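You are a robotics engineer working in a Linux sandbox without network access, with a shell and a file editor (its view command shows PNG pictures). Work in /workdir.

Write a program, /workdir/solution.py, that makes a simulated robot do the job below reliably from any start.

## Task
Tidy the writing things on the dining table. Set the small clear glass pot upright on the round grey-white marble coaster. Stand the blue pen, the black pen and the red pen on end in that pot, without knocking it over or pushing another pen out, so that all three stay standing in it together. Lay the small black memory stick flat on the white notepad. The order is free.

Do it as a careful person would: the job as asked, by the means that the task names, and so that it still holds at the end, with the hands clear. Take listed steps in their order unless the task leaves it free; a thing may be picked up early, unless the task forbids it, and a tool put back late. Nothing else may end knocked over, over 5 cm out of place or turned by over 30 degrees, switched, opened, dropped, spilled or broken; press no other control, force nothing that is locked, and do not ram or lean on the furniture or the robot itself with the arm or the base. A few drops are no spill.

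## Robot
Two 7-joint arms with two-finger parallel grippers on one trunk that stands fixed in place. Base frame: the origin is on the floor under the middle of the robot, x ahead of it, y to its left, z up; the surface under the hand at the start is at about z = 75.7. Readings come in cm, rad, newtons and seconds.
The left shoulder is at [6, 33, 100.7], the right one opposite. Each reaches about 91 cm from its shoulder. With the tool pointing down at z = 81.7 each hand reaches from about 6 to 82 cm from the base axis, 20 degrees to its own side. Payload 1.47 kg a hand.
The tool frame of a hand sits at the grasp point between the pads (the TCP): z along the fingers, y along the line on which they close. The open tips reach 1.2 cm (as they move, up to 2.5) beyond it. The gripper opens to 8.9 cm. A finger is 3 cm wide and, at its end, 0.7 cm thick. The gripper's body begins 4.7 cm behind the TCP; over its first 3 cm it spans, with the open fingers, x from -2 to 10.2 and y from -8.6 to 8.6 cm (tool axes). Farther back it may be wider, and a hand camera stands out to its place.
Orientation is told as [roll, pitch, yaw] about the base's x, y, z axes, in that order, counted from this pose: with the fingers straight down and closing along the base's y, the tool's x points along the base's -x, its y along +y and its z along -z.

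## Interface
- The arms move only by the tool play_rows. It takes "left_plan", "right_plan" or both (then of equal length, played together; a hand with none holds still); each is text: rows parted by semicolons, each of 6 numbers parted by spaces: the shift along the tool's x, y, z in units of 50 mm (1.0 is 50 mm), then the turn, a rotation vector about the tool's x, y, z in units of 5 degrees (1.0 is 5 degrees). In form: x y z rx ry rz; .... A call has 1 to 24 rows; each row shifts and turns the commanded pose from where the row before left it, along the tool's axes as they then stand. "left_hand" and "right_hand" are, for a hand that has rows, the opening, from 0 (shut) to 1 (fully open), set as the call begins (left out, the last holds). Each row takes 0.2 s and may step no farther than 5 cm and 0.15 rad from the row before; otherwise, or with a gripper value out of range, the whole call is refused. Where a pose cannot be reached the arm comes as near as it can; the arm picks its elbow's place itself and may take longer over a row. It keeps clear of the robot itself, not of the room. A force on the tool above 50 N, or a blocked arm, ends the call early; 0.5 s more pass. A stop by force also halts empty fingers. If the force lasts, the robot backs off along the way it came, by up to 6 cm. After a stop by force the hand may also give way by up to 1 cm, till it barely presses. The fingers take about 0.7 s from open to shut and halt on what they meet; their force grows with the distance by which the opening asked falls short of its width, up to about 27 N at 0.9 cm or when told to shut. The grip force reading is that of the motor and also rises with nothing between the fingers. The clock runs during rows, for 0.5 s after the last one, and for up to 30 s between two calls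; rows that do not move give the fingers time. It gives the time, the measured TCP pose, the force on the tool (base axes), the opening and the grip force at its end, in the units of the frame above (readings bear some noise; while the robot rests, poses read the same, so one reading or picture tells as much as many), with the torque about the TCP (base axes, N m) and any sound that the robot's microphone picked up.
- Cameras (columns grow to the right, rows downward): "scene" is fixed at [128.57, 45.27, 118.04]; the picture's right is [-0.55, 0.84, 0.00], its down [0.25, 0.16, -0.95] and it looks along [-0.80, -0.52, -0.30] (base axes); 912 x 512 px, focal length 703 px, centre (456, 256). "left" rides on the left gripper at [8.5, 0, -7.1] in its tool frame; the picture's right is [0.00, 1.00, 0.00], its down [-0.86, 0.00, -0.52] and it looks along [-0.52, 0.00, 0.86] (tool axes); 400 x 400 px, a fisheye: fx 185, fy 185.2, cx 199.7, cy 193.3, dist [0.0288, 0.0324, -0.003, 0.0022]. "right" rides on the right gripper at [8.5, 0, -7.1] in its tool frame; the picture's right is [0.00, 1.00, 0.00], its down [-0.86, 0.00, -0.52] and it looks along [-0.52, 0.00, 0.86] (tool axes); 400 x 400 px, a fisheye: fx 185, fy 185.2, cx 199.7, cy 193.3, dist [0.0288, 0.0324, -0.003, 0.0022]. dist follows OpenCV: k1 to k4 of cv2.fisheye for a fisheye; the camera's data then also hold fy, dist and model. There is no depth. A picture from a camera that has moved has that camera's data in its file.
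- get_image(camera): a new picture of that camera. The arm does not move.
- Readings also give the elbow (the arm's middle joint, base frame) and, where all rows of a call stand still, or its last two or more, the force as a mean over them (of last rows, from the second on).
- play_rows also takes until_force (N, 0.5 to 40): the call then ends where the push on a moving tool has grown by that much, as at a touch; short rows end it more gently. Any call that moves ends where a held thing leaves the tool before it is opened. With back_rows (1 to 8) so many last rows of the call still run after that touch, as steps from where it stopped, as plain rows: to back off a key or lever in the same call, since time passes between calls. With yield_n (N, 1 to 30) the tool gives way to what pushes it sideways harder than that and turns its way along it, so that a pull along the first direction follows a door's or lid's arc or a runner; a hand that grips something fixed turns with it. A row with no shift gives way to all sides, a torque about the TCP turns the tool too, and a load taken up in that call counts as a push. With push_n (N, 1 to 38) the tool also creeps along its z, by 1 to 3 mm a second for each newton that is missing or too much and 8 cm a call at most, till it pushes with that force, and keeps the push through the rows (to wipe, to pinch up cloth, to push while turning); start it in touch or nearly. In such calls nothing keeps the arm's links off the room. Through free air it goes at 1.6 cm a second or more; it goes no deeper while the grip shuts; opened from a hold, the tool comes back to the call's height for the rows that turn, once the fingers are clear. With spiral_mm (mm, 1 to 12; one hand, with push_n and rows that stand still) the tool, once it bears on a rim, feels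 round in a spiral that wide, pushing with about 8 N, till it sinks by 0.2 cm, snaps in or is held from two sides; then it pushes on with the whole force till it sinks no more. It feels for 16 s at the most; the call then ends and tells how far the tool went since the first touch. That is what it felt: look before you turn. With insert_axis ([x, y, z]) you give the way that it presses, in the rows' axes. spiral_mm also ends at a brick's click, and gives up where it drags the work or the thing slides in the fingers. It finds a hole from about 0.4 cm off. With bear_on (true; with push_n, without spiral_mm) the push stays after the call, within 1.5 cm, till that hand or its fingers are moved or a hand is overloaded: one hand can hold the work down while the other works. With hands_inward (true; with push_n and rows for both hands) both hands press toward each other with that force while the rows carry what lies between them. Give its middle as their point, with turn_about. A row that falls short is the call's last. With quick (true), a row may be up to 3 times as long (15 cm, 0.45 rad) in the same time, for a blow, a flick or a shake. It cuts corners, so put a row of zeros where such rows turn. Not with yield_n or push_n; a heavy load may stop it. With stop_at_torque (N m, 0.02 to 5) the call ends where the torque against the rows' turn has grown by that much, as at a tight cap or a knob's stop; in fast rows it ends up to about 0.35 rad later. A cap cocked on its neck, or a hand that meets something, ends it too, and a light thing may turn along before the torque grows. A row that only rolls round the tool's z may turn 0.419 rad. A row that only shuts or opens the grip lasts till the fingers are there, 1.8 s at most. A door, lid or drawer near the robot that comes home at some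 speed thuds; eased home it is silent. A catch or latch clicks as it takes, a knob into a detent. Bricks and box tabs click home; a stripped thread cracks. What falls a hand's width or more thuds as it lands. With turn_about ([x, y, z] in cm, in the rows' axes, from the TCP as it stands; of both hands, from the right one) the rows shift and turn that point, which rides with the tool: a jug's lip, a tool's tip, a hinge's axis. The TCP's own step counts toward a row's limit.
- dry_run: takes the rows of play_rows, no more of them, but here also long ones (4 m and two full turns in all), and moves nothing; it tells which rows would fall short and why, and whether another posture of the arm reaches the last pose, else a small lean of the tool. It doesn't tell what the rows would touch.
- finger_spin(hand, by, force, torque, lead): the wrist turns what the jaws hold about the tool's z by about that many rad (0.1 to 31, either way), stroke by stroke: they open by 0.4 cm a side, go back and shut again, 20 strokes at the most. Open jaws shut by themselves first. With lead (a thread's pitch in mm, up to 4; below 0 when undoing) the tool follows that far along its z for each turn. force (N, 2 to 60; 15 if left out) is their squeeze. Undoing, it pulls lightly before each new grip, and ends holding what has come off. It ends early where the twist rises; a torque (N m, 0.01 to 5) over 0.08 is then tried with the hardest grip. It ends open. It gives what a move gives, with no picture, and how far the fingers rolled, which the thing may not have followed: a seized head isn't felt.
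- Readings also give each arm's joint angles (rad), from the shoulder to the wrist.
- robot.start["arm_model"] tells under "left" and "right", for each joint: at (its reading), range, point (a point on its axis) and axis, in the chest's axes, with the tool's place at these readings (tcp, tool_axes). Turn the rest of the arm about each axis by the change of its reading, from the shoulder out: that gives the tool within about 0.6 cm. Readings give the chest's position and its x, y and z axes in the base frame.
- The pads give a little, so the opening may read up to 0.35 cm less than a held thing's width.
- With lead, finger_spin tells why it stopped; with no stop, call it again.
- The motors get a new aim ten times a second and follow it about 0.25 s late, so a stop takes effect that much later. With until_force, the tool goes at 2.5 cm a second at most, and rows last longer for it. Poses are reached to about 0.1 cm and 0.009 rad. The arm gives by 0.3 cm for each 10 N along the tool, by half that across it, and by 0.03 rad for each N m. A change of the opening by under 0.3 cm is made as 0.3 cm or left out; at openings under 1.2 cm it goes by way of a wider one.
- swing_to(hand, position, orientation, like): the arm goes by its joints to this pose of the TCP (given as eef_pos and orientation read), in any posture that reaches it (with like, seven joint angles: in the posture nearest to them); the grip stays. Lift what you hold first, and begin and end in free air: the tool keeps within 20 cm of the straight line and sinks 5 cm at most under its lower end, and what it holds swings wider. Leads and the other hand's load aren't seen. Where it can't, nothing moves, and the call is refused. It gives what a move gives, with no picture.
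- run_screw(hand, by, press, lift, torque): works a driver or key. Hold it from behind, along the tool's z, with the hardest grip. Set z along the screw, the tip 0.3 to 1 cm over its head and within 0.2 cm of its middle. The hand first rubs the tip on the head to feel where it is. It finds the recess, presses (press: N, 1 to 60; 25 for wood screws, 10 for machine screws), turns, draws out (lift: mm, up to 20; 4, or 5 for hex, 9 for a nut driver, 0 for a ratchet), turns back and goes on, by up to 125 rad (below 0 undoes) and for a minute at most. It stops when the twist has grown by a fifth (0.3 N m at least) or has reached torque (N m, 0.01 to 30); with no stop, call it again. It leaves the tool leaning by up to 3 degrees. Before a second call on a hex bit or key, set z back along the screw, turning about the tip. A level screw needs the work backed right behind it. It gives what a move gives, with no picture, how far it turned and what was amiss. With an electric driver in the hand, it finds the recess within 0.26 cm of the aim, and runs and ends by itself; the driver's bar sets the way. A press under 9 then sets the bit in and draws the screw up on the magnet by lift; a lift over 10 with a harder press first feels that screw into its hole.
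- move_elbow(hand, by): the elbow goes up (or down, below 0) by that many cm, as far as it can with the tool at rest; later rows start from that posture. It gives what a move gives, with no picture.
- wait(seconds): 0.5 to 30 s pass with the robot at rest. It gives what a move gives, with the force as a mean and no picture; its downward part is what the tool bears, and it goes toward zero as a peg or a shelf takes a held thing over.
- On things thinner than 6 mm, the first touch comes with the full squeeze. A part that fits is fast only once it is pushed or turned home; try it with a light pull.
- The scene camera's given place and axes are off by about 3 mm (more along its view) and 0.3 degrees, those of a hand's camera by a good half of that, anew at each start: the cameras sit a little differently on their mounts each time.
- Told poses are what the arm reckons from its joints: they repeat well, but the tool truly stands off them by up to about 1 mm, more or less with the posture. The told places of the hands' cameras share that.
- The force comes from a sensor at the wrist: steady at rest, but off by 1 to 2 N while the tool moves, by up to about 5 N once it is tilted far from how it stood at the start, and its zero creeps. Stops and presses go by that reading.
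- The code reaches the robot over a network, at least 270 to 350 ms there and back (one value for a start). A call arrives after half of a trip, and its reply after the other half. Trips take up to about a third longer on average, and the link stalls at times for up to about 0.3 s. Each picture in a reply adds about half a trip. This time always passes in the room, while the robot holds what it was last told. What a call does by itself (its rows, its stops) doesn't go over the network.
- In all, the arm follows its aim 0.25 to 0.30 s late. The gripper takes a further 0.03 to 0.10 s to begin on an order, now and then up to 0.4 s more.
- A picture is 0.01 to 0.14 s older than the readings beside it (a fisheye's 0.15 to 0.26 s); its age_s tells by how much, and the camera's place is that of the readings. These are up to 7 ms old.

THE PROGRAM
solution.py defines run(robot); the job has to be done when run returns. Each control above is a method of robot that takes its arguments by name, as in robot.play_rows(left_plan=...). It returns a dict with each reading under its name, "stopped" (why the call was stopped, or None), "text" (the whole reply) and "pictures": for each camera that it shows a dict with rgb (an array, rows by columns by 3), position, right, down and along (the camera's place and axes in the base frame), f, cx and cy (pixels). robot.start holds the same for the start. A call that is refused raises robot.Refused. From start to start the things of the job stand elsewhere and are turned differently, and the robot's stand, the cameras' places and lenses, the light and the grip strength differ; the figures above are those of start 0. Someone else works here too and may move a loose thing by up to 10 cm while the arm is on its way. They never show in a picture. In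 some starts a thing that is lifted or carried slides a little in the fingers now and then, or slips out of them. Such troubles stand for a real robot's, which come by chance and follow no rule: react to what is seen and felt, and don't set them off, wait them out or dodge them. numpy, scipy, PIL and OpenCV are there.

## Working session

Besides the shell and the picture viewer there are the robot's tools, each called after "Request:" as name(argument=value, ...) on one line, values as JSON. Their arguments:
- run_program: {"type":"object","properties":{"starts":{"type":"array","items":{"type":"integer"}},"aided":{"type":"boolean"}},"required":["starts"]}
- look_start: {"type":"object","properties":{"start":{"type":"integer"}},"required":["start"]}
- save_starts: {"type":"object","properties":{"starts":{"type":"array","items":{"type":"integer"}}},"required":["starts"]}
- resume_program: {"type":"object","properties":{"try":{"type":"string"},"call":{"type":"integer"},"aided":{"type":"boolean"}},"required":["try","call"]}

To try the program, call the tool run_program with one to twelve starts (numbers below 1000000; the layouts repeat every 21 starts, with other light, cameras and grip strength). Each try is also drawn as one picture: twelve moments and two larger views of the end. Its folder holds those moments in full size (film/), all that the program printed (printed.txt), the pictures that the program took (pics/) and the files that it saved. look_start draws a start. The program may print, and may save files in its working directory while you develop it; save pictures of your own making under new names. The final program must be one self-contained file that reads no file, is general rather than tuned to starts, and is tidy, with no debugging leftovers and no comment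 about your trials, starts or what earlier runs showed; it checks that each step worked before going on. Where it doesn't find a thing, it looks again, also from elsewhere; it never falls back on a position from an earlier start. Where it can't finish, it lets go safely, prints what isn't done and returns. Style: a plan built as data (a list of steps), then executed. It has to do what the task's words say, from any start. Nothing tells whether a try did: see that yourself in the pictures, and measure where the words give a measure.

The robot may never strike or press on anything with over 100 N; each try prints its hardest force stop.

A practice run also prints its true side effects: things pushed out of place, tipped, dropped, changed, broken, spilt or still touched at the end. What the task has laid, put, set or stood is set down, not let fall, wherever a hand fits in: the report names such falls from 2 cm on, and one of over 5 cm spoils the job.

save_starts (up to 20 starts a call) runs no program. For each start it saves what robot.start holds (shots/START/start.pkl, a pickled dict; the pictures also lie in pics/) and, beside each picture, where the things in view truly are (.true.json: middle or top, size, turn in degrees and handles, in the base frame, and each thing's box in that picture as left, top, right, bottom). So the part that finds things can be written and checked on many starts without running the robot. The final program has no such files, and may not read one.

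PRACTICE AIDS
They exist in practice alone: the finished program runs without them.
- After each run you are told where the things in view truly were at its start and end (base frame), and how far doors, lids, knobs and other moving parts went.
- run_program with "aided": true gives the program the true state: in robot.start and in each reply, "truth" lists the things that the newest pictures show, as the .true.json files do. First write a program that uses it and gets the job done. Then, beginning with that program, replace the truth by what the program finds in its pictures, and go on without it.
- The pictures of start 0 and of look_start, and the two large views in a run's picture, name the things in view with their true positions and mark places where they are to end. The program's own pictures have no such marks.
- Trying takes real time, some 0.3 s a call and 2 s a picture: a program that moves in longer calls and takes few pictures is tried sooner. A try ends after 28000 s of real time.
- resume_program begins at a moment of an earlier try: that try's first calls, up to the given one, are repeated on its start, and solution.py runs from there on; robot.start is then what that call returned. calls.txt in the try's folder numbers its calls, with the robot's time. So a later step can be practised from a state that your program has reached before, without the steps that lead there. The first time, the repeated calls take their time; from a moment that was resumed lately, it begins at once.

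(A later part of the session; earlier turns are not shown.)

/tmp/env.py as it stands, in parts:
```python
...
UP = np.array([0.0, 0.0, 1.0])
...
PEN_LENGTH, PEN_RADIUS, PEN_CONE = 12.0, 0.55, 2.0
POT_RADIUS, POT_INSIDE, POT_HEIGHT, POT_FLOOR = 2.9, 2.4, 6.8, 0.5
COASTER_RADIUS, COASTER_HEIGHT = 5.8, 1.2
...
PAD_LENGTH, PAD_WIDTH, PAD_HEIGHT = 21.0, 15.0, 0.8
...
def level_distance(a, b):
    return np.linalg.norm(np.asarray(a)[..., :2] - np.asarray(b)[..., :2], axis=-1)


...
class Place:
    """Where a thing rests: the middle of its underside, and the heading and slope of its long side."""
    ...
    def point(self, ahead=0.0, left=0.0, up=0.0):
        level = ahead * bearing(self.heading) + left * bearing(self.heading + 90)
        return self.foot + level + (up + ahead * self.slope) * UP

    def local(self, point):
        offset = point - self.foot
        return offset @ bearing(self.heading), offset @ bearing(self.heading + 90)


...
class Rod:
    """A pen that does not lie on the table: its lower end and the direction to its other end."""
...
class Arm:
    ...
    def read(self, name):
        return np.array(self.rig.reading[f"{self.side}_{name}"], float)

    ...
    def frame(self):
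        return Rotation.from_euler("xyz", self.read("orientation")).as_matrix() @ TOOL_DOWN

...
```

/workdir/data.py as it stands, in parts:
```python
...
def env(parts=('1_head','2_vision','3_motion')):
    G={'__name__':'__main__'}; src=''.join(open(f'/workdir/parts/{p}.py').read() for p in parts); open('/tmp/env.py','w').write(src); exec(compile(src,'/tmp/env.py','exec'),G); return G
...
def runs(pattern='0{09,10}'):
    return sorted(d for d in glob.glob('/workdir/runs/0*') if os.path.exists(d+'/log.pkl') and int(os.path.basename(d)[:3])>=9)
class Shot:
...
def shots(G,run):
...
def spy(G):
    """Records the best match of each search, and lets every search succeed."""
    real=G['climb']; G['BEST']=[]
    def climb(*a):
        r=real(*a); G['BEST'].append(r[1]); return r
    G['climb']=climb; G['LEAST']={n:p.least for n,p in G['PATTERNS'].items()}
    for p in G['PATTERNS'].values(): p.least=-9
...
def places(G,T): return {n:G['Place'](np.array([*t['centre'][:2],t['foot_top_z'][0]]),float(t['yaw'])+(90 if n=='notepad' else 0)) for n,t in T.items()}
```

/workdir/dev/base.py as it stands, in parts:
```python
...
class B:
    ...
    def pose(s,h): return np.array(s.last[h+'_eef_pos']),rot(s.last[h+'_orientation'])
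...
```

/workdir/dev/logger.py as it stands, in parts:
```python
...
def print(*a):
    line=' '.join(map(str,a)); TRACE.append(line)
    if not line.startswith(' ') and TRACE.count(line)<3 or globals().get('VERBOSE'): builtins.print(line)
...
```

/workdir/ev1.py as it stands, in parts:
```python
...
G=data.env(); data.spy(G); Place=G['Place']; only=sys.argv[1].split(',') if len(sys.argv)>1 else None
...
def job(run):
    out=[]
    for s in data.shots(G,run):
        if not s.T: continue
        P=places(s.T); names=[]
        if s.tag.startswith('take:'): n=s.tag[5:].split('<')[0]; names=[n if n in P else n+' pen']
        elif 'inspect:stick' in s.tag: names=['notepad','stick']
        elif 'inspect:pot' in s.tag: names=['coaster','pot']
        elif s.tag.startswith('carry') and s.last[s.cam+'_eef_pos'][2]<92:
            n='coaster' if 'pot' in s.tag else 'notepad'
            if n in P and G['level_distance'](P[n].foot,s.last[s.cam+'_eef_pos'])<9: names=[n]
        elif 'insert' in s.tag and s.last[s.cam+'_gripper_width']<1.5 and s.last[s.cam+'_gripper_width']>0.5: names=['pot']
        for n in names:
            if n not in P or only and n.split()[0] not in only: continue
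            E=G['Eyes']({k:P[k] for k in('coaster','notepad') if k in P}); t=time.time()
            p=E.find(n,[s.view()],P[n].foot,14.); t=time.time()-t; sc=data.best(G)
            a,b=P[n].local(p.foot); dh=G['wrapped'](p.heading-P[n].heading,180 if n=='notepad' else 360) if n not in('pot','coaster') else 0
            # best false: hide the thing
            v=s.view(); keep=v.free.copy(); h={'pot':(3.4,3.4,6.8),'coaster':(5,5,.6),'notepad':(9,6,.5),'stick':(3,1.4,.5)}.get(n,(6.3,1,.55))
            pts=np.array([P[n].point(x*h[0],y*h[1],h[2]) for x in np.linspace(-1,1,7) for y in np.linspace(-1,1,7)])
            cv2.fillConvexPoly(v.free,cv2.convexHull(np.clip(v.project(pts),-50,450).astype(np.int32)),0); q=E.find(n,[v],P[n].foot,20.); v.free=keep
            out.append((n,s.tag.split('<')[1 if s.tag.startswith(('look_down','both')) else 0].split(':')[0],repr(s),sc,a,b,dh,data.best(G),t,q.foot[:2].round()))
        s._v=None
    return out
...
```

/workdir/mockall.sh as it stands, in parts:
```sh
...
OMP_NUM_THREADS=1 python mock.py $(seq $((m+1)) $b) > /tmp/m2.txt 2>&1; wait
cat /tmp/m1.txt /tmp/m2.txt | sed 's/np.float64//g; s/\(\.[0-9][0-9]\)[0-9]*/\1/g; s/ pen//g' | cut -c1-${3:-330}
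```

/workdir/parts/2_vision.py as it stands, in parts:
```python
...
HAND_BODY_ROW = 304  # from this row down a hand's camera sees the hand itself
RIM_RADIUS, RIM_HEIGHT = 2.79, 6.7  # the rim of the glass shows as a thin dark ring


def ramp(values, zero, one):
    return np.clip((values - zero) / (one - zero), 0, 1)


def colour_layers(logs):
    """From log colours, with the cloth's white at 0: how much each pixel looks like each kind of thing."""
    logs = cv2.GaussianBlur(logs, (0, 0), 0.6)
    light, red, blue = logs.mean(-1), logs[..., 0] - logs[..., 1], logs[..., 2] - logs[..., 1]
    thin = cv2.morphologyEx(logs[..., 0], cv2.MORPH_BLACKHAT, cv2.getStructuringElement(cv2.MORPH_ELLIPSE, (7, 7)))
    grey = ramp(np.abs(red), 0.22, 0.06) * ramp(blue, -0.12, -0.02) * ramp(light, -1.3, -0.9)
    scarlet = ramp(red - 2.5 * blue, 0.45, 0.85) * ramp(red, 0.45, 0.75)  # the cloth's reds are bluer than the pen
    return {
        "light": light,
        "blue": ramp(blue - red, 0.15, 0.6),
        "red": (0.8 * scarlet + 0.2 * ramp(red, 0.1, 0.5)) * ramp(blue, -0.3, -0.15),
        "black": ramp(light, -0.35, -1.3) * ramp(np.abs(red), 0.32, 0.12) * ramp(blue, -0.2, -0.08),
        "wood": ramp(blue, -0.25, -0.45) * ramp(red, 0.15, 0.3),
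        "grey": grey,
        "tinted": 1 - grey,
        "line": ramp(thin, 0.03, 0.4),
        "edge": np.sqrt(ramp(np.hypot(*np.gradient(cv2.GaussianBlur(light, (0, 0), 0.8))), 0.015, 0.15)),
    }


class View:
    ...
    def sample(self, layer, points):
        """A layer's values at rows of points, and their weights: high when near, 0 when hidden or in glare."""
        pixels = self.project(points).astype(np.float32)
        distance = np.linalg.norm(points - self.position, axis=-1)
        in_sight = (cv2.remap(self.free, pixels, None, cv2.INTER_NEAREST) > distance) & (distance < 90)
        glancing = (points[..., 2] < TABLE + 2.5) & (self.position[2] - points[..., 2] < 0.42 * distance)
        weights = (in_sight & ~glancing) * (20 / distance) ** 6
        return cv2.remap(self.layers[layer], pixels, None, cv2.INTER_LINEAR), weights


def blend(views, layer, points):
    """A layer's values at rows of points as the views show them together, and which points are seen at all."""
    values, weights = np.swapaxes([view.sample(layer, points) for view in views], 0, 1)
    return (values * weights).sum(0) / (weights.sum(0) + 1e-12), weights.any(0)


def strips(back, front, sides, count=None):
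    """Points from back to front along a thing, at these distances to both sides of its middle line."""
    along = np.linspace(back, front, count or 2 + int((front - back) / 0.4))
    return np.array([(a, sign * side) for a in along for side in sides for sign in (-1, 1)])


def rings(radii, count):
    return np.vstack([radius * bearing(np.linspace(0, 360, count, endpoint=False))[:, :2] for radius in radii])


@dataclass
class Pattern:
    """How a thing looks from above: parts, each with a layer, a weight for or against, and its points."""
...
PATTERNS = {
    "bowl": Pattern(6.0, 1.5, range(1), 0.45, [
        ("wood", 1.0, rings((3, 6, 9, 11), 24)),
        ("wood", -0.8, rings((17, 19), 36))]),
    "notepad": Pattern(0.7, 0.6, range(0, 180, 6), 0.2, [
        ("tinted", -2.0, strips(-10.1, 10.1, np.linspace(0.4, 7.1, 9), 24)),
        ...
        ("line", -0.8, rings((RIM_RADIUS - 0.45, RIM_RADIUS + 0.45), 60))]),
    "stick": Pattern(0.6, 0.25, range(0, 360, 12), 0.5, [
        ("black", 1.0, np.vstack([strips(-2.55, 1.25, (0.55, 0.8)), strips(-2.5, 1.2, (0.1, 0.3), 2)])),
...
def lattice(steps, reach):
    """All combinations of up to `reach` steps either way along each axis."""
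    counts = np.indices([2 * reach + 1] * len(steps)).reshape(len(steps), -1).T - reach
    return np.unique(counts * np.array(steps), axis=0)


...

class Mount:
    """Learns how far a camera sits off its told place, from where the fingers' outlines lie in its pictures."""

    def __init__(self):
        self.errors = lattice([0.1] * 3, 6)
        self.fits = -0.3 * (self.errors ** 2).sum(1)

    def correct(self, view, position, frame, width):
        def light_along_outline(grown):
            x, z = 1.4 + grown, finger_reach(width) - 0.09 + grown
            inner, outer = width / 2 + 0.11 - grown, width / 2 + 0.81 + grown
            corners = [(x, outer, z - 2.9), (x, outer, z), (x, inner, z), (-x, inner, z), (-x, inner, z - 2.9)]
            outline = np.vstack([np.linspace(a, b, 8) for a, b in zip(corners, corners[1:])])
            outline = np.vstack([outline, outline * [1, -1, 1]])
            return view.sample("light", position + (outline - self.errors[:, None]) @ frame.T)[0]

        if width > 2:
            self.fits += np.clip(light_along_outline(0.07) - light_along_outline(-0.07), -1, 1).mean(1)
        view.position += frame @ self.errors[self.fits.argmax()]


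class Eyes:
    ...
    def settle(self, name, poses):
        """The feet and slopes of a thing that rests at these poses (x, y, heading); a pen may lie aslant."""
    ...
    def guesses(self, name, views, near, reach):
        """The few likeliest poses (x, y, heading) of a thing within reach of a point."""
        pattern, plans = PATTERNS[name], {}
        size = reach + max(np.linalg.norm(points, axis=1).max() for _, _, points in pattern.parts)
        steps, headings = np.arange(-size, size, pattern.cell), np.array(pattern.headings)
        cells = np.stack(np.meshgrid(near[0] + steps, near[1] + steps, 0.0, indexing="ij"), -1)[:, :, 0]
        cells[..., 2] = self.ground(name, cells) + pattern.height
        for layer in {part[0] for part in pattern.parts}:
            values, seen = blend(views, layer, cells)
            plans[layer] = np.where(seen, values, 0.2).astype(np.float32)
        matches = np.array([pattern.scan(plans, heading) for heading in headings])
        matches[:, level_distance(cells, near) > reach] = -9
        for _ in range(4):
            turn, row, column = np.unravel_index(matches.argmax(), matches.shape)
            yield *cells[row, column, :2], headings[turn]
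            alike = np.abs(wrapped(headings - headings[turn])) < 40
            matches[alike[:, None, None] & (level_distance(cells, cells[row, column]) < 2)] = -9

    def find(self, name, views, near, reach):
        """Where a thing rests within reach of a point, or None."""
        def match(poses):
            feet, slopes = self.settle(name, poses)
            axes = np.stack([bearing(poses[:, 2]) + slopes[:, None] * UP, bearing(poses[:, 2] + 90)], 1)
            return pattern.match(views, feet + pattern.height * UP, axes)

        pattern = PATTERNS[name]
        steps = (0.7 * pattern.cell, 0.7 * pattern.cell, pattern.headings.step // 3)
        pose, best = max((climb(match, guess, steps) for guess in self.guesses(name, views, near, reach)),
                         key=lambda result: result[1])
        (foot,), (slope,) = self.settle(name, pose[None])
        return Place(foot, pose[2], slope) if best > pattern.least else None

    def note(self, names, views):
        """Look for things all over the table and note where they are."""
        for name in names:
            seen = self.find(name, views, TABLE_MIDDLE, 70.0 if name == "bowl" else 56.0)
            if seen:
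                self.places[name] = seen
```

View /workdir/v/l.jpg

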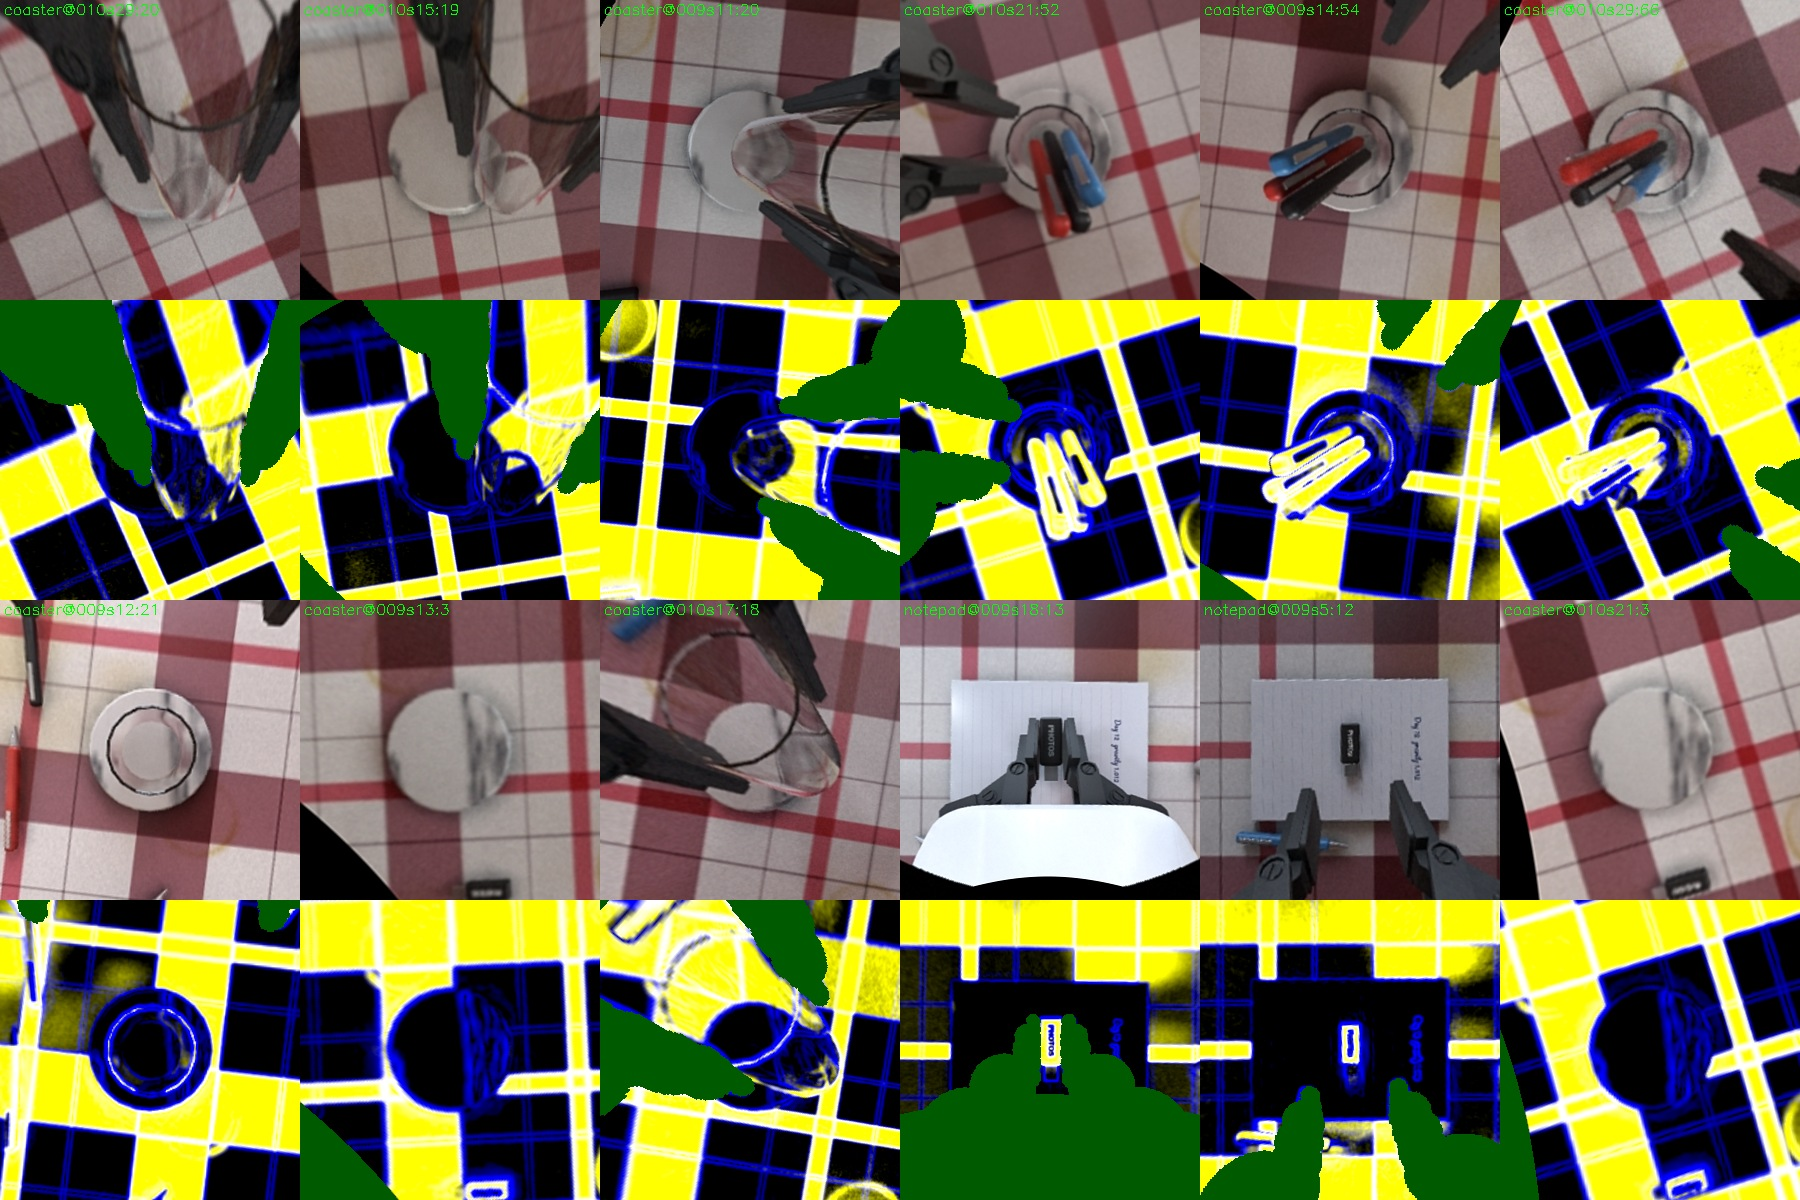

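```bash
cd /workdir && python - <<'E'
p='parts/2_vision.py'; s=open(p).read()
s=s.replace('''        "tinted": 1 - grey,
''','''        "tinted": np.maximum(ramp(red, 0.06, 0.22) * (1 - scarlet), ramp(blue, -0.03, -0.13)),
''')
s=s.replace('''    grey = ramp(np.abs(red), 0.22, 0.06) * ramp(blue, -0.12, -0.02) * ramp(light, -1.3, -0.9)
''','''    slope = np.dstack(np.gradient(cv2.GaussianBlur(light, (0, 0), 1.0))[::-1])
''').replace('''        "grey": grey,
''','''        "grey": ramp(np.abs(red), 0.22, 0.06) * ramp(blue, -0.12, -0.02) * ramp(light, -1.3, -0.9),
''')
s=s.replace('''        "edge": np.sqrt(ramp(np.hypot(*np.gradient(cv2.GaussianBlur(light, (0, 0), 0.8))), 0.015, 0.15)),
''','''        "edge": np.sqrt(ramp(np.linalg.norm(slope, axis=-1), 0.012, 0.13)),
        "slope": slope,
''')
s=s.replace('''        return cv2.remap(self.layers[layer], pixels, None, cv2.INTER_LINEAR), weights
''','''        if layer != "outline":
            return cv2.remap(self.layers[layer], pixels, None, cv2.INTER_LINEAR), weights
        # An outline is an edge, however faint, that runs the same way as the row of points.
        slope, course = cv2.remap(self.layers["slope"], pixels, None, cv2.INTER_LINEAR), np.gradient(pixels, axis=1)
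        steepness = np.linalg.norm(slope, axis=-1)
        skew = np.abs((slope * course).sum(-1)) / (steepness * np.linalg.norm(course, axis=-1) + 1e-9)
        return ramp(steepness, 0.005, 0.1) ** 0.25 * ramp(skew, 0.35, 0.1), weights
''')
a=s.index('    "notepad": Pattern'); b=s.index('    "stick": Pattern')
s=s[:a]+'''    "notepad": Pattern(0.7, 0.6, range(0, 180, 6), 0.45, [
        ("outline", 1.0, border(PAD_LENGTH / 2, PAD_WIDTH / 2)),
        ("tinted", -2.0, strips(-10.1, 10.1, np.linspace(0.4, 7.1, 9), 24)),
        ("edge", -0.6, border(9.5, 6.5)),
        ("tinted", 0.3, border(11.1, 8.1))]),
    "coaster": Pattern(1.1, 0.25, range(1), 0.45, [
        ("outline", 1.0, rings([COASTER_RADIUS], 90)),
        ("tinted", -0.7, rings((1.5, 3, 4, 4.7, 5.1, 5.5), 40)),
        ("tinted", 0.1, rings((6.2, 6.6), 45))]),
    "pot": Pattern(RIM_HEIGHT, 0.15, range(1), 0.4, [
        ("line", 1.0, rings([RIM_RADIUS], 96)),
        ("line", -0.8, rings((RIM_RADIUS - 0.45, RIM_RADIUS + 0.45), 60))]),
'''+s[b:]
s=s.replace('''@dataclass
class Pattern:''','''def polyline(corners, count):
    return np.vstack([np.linspace(a, b, count, endpoint=False) for a, b in zip(corners, corners[1:])])


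def border(ahead, aside):
    return polyline([(ahead, aside), (-ahead, aside), (-ahead, -aside), (ahead, -aside), (ahead, aside)], 24)


@dataclass
class Pattern:''')
s=s.replace('''            corners = [(x, outer, z - 2.9), (x, outer, z), (x, inner, z), (-x, inner, z), (-x, inner, z - 2.9)]
            outline = np.vstack([np.linspace(a, b, 8) for a, b in zip(corners, corners[1:])])
''','''            corners = [(x, outer, z - 2.9), (x, outer, z), (x, inner, z), (-x, inner, z), (-x, inner, z - 2.9)]
            outline = polyline(corners, 8)
''')
s=s.replace("values, seen = blend(views, layer, cells)","values, seen = blend(views, \"edge\" if layer == \"outline\" else layer, cells)")
s=s.replace('''        for _ in range(4):
            turn, row''','''        for _ in range(4 if len(headings) > 1 else 8):
            turn, row''')
s=s.replace('''            return pattern.match(views, feet + pattern.height * UP, axes)

        pattern = PATTERNS[name]
''','''            return pattern.match(views, feet + pattern.height * UP, axes)

        pattern, last = PATTERNS[name], self.places.get(name)
''')
s=s.replace('''        pose, best = max((climb(match, guess, steps) for guess in self.guesses(name, views, near, reach)),
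                         key=lambda result: result[1])
        (foot,), (slope,) = self.settle(name, pose[None])
        return Place(foot, pose[2], slope) if best > pattern.least else None
''','''        guesses = list(self.guesses(name, views, near, reach)) + ([(*last.foot[:2], last.heading)] if last else [])
        poses, matches = map(np.array, zip(*(climb(match, guess, steps) for guess in guesses)))
        if last:
            matches += UNMOVED_BONUS * (level_distance(poses, last.foot) < 0.6)
        best = matches.argmax()
        feet, slopes = self.settle(name, poses)
        return Place(feet[best], poses[best, 2], slopes[best]) if matches[best] > pattern.least else None
''')
s=s.replace('''RIM_RADIUS, RIM_HEIGHT = 2.79, 6.7  # the rim of the glass shows as a thin dark ring
''','''RIM_RADIUS, RIM_HEIGHT = 2.79, 6.7  # the rim of the glass shows as a thin dark ring
UNMOVED_BONUS = 0.15  # it takes less to recognise a thing where it was last seen
''')
s+='''
    def find_carried(self, view, foot):
        """Where the foot of the carried pot is, which may have slid down in the fingers; or None."""
        def match(shifts):
            return pattern.match([view], foot + shifts + RIM_HEIGHT * UP, np.eye(3)[None, :2])

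        pattern = PATTERNS["pot"]
        shifts = np.vstack([lattice((0.2, 0.2, 0), 4) - sag * UP for sag in np.arange(-0.2, 4.5, 0.2)])
        shift, best = climb(match, shifts[match(shifts).argmax()], [0.1] * 3)
        return foot + shift if best > pattern.least - UNMOVED_BONUS else None

    def find_held(self, name, views, held, position, frame):
        """How a pen lies in the fingers now: it may have turned about the grip or slid along its length."""
        def rods(changes):
            axes = Rotation.from_euler("y", changes[:, :1], degrees=True).apply(held.axis)
            return grip - (reach + changes[:, 1:]) * axes, axes

        def match(changes):
            ends, axes = rods(changes)
            seen = sum(match_rods(name, view, position + ends @ frame.T, axes @ frame.T, held.tip_down, reach - 3.0)
                       for view in views)
            return seen - 0.05 * np.log1p((changes / (3.0, 0.4)) ** 2).sum(1)

        reach = (held.end[0] + 0.8) / -held.axis[0]
        grip = held.end + reach * held.axis
        changes = lattice((1.5, 0.2), 14)
        change, _ = climb(match, changes[match(changes).argmax()], (0.7, 0.1))
        (end,), (axis,) = rods(change[None])
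        return replace(held, end=end, axis=axis)

    def find_potted(self, name, views):
        """How a pen stands in the pot, or None. It is placed by where it meets the floor and the rim's plane."""
        def rods(spots):
            ends, tops = floor + spots[:, :2] @ np.eye(2, 3), mouth + spots[:, 2:] @ np.eye(2, 3)
            return ends, (tops - ends) / np.linalg.norm(tops - ends, axis=1, keepdims=True)

        def match(spots):
            beyond = np.linalg.norm(spots.reshape(-1, 2, 2), axis=-1) - (POT_INSIDE - 0.15, POT_INSIDE - 0.5)
            seen = np.mean([match_rods(name, view, *rods(spots), tip_down) for view in views], 0)
            return seen - np.maximum(beyond, 0).sum(1)

        floor, mouth = self.places["pot"].point(up=POT_FLOOR), self.places["pot"].point(up=POT_HEIGHT)
        spots = np.array([(*low, *high) for low in rings((1.0, 2.1), 16) for high in rings((0.9, 1.8), 24)])
        found, least = None, 0.45
        for tip_down in (True, False):
            spot, best = climb(match, spots[match(spots).argmax()], (0.3, 0.3, 0.15, 0.15))
            if best > least:
                (end,), (axis,) = rods(spot[None])
                found, least = Rod(end, axis, tip_down), best
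        return found
'''
s=s.replace('''class Mount:''','''def match_rods(name, view, ends, axes, tip_down, length=PEN_LENGTH + 2):
    """How well a view shows a pen, up to so far from its lower end, at each of these ends and directions."""
    pattern, sense, middles = PATTERNS[name], -1 if tip_down else 1, ends + PEN_LENGTH / 2 * axes
    parts = [(layer, weight, points[PEN_LENGTH / 2 + sense * points[:, 0] <= length])
             for layer, weight, points in pattern.parts]
    across = np.cross(axes, middles - view.position)
    across /= np.linalg.norm(across, axis=1, keepdims=True) + 1e-9
    pattern = replace(pattern, parts=[part for part in parts if len(part[2])])
    return pattern.match([view], middles, np.stack([sense * axes, across], 1))


class Mount:''')
open(p,'w').write(s)
p='ev1.py'; s=open(p).read()
s=s.replace("'coaster':(5,5,.6),'notepad':(9,6,.5),'stick':(3,1.4,.5)}.get(n,(6.3,1,.55))","'coaster':(6.3,6.3,.6),'notepad':(11.3,8.3,.5),'stick':(3.6,2.2,.5)}.get(n,(6.6,1.6,.55))")
open(p,'w').write(s)
E
cat > ev2.py <<'E'
"""Survey."""
import data, numpy as np, sys, time, cv2
from multiprocessing import Pool
cv2.setNumThreads(1); G=data.env(); data.spy(G)
NAMES=sys.argv[1].split(',') if len(sys.argv)>1 else ['bowl0','bowl','notepad','coaster','pot','stick','blue','black','red']
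def job(run):
    S=data.shots(G,run); S=[s for s in S if s.tag in('start','survey')]; T={}
    for s in S[::-1]: T.update(s.T)
    P=data.places(G,T); out=[]
    for k in NAMES:
        n=k+' pen' if k in('red','blue','black') else k.strip('0'); V=[s.view() for s in (S[:2] if k=='bowl0' else S)]
        E=G['Eyes']({m:P[m] for m in('coaster','notepad') if m!=n}); t=time.time(); E.note([n],V); p=E.places[n]; sc=sorted(G['BEST'])[::-1]; G['BEST'].clear()
        a,b=P[n].local(p.foot) if n in P else (np.nan,np.nan); dh=G['wrapped'](p.heading-P[n].heading,180 if n=='notepad' else 360) if n not in('pot','coaster','bowl') else 0
        out.append((k,S[0].run,sc[0],a,b,dh,time.time()-t))
    return out
R=sum(Pool(2).map(job,data.runs()),[])
for k in NAMES:
    X=[r for r in R if r[0]==k]; A=np.array([r[2:] for r in X]); e=np.hypot(A[:,1],A[:,2])
    print(k,'score',np.percentile(A[:,0],[0,10,50]).round(2),'err',np.nanpercentile(e,[50,90,100]).round(2),'dh',np.percentile(abs(A[:,3]),[50,100]).round(1),'t',A[:,4].mean().round(1),'low',[(r[1],round(r[2],2)) for r in sorted(X,key=lambda r:r[2])[:2]],'bad',[(r[1],round(r[2],2),round(x,1)) for r,x in zip(X,e) if x>(3 if 'bowl' in k else 0.7) or abs(r[5])>10])
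E
export OMP_NUM_THREADS=1; (timeout 280 python ev1.py black,blue,coaster,notepad; timeout 280 python ev2.py) 2>&1 | sed 's/np.float64//g; s/_start/s/g'
```

```text
('black pen', 'take') 75 score [0.66 0.77 0.95] false [0.35 0.49 0.69] |a| [0.08 0.22 0.87] mean a -0.01 |b| [0.05 0.16 0.3 ] dh [0.6 6. ] flips 0 t 0.66
     low [('010s17:44', (0.66)), ('010s17:45', (0.72)), ('009s18:56', (0.73))] false [('009s10:23', (0.69)), ('009s11:30', (0.58))] off ['010s16:46', '010s16:45', '010s16:47']
('blue pen', 'take') 63 score [1.01 1.09 1.18] false [0.25 0.27 0.29] |a| [0.08 0.15 0.2 ] mean a 0.0 |b| [0.05 0.14 0.4 ] dh [0.3 1.4] flips 0 t 0.66
     low [('009s5:44', (1.01)), ('009s5:43', (1.01)), ('009s5:42', (1.02))] false [('009s10:37', (0.29)), ('010s32:43', (0.28))] off ['009s14:45', '009s14:46', '009s14:47']
('coaster', 'carry') 43 score [0.25 0.3  0.45] false [0.28 0.35 0.52] |a| [ 0.08  2.36 11.54] mean a -0.08 |b| [ 0.11  2.21 14.06] dh [0. 0.] flips 0 t 0.1
     low [('009s14:17', (0.25)), ('010s21:20', (0.26)), ('010s25:18', (0.27))] false [('010s22:21', (0.52)), ('010s30:17', (0.38))] off ['010s25:18', '009s11:18', '009s14:17']
('coaster', 'inspect') 86 score [0.33 0.5  0.62] false [0.25 0.29 0.34] |a| [0.06 0.17 0.3 ] mean a -0.0 |b| [0.08 0.16 0.28] dh [0. 0.] flips 0 t 0.1
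     low [('010s21:42', (0.33)), ('010s21:52', (0.35)), ('009s5:41', (0.44))] false [('009s6:42', (0.34)), ('009s6:32', (0.33))] off ['010s29:24', '010s17:22', '009s14:44']
('notepad', 'carry') 20 score [0.71 0.78 0.84] false [0.29 0.47 0.52] |a| [0.07 0.14 0.29] mean a -0.02 |b| [0.06 0.16 0.21] dh [0.3 0.8] flips 0 t 0.35
     low [('009s18:13', (0.71)), ('009s5:10', (0.75)), ('010s32:10', (0.78))] false [('009s5:10', (0.52)), ('010s30:10', (0.47))] off ['009s7:10', '009s14:10', '009s18:13']
('notepad', 'inspect') 39 score [0.86 0.9  1.02] false [0.28 0.43 0.5 ] |a| [0.05 0.16 0.28] mean a 0.01 |b| [0.07 0.17 0.26] dh [0.3 1.2] flips 0 t 0.34
     low [('009s5:12', (0.86)), ('009s18:15', (0.87)), ('009s14:12', (0.88))] false [('009s13:53', (0.5)), ('009s5:52', (0.46))] off ['009s14:12', '009s7:57', '009s14:55']
bowl0 score [0.75 0.78 0.81] err [3.88 7.01 9.31] dh [0. 0.] t 0.0 low [('009s14', (0.75)), ('009s12', (0.78))] bad [('009s12', (0.78), (7.4)), ('009s13', (0.81), (5.9)), ('009s14', (0.75), (9.3)), ('009s6', (0.79), (6.1)), ('009s7', (0.84), (5.3)), ('010s15', (0.81), (6.0)), ('010s20', (0.82), (3.9)), ('010s21', (0.78), (6.8)), ('010s22', (0.84), (3.8)), ('010s25', (0.8), (5.7)), ('010s29', (0.8), (7.0)), ('010s32', (0.8), (3.5))]
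bowl score [0.78 0.79 0.82] err [2.4  6.04 9.23] dh [0. 0.] t 0.1 low [('010s29', (0.78)), ('010s21', (0.79))] bad [('009s14', (0.81), (9.2)), ('009s6', (0.82), (5.9)), ('009s7', (0.86), (5.9)), ('010s15', (0.81), (6.0)), ('010s20', (0.83), (4.0)), ('010s22', (0.84), (4.2)), ('010s25', (0.79), (6.1))]
notepad score [0.83 0.86 0.98] err [0.11 0.22 0.26] dh [0.2 1.4] t 1.6 low [('009s5', (0.83)), ('010s21', (0.86))] bad []
coaster score [0.45 0.53 0.63] err [ 0.14  6.17 63.27] dh [0. 0.] t 0.7 low [('009s5', (0.45)), ('009s11', (0.52))] bad [('009s18', (0.73), (59.1)), ('010s29', (0.63), (63.3))]
pot score [0.24 0.29 0.43] err [0.13 0.17 0.2 ] dh [0. 0.] t 0.9 low [('009s6', (0.24)), ('010s32', (0.28))] bad []
stick score [1.06 1.11 1.17] err [0.11 0.23 0.38] dh [0.4 2. ] t 3.0 low [('010s32', (1.06)), ('010s21', (1.09))] bad []
blue score [0.77 0.87 0.94] err [0.13 0.23 0.26] dh [0.4 2.3] t 3.8 low [('010s23', (0.77)), ('010s15', (0.83))] bad []
black score [0.67 0.7  0.8 ] err [0.15 0.23 0.24] dh [0.4 3.8] t 3.8 low [('009s14', (0.67)), ('010s16', (0.7))] bad []
red score [0.58 0.6  0.7 ] err [0.14 0.31 0.59] dh [0.5 5.4] t 3.8 low [('009s12', (0.58)), ('009s7', (0.58))] bad []
```

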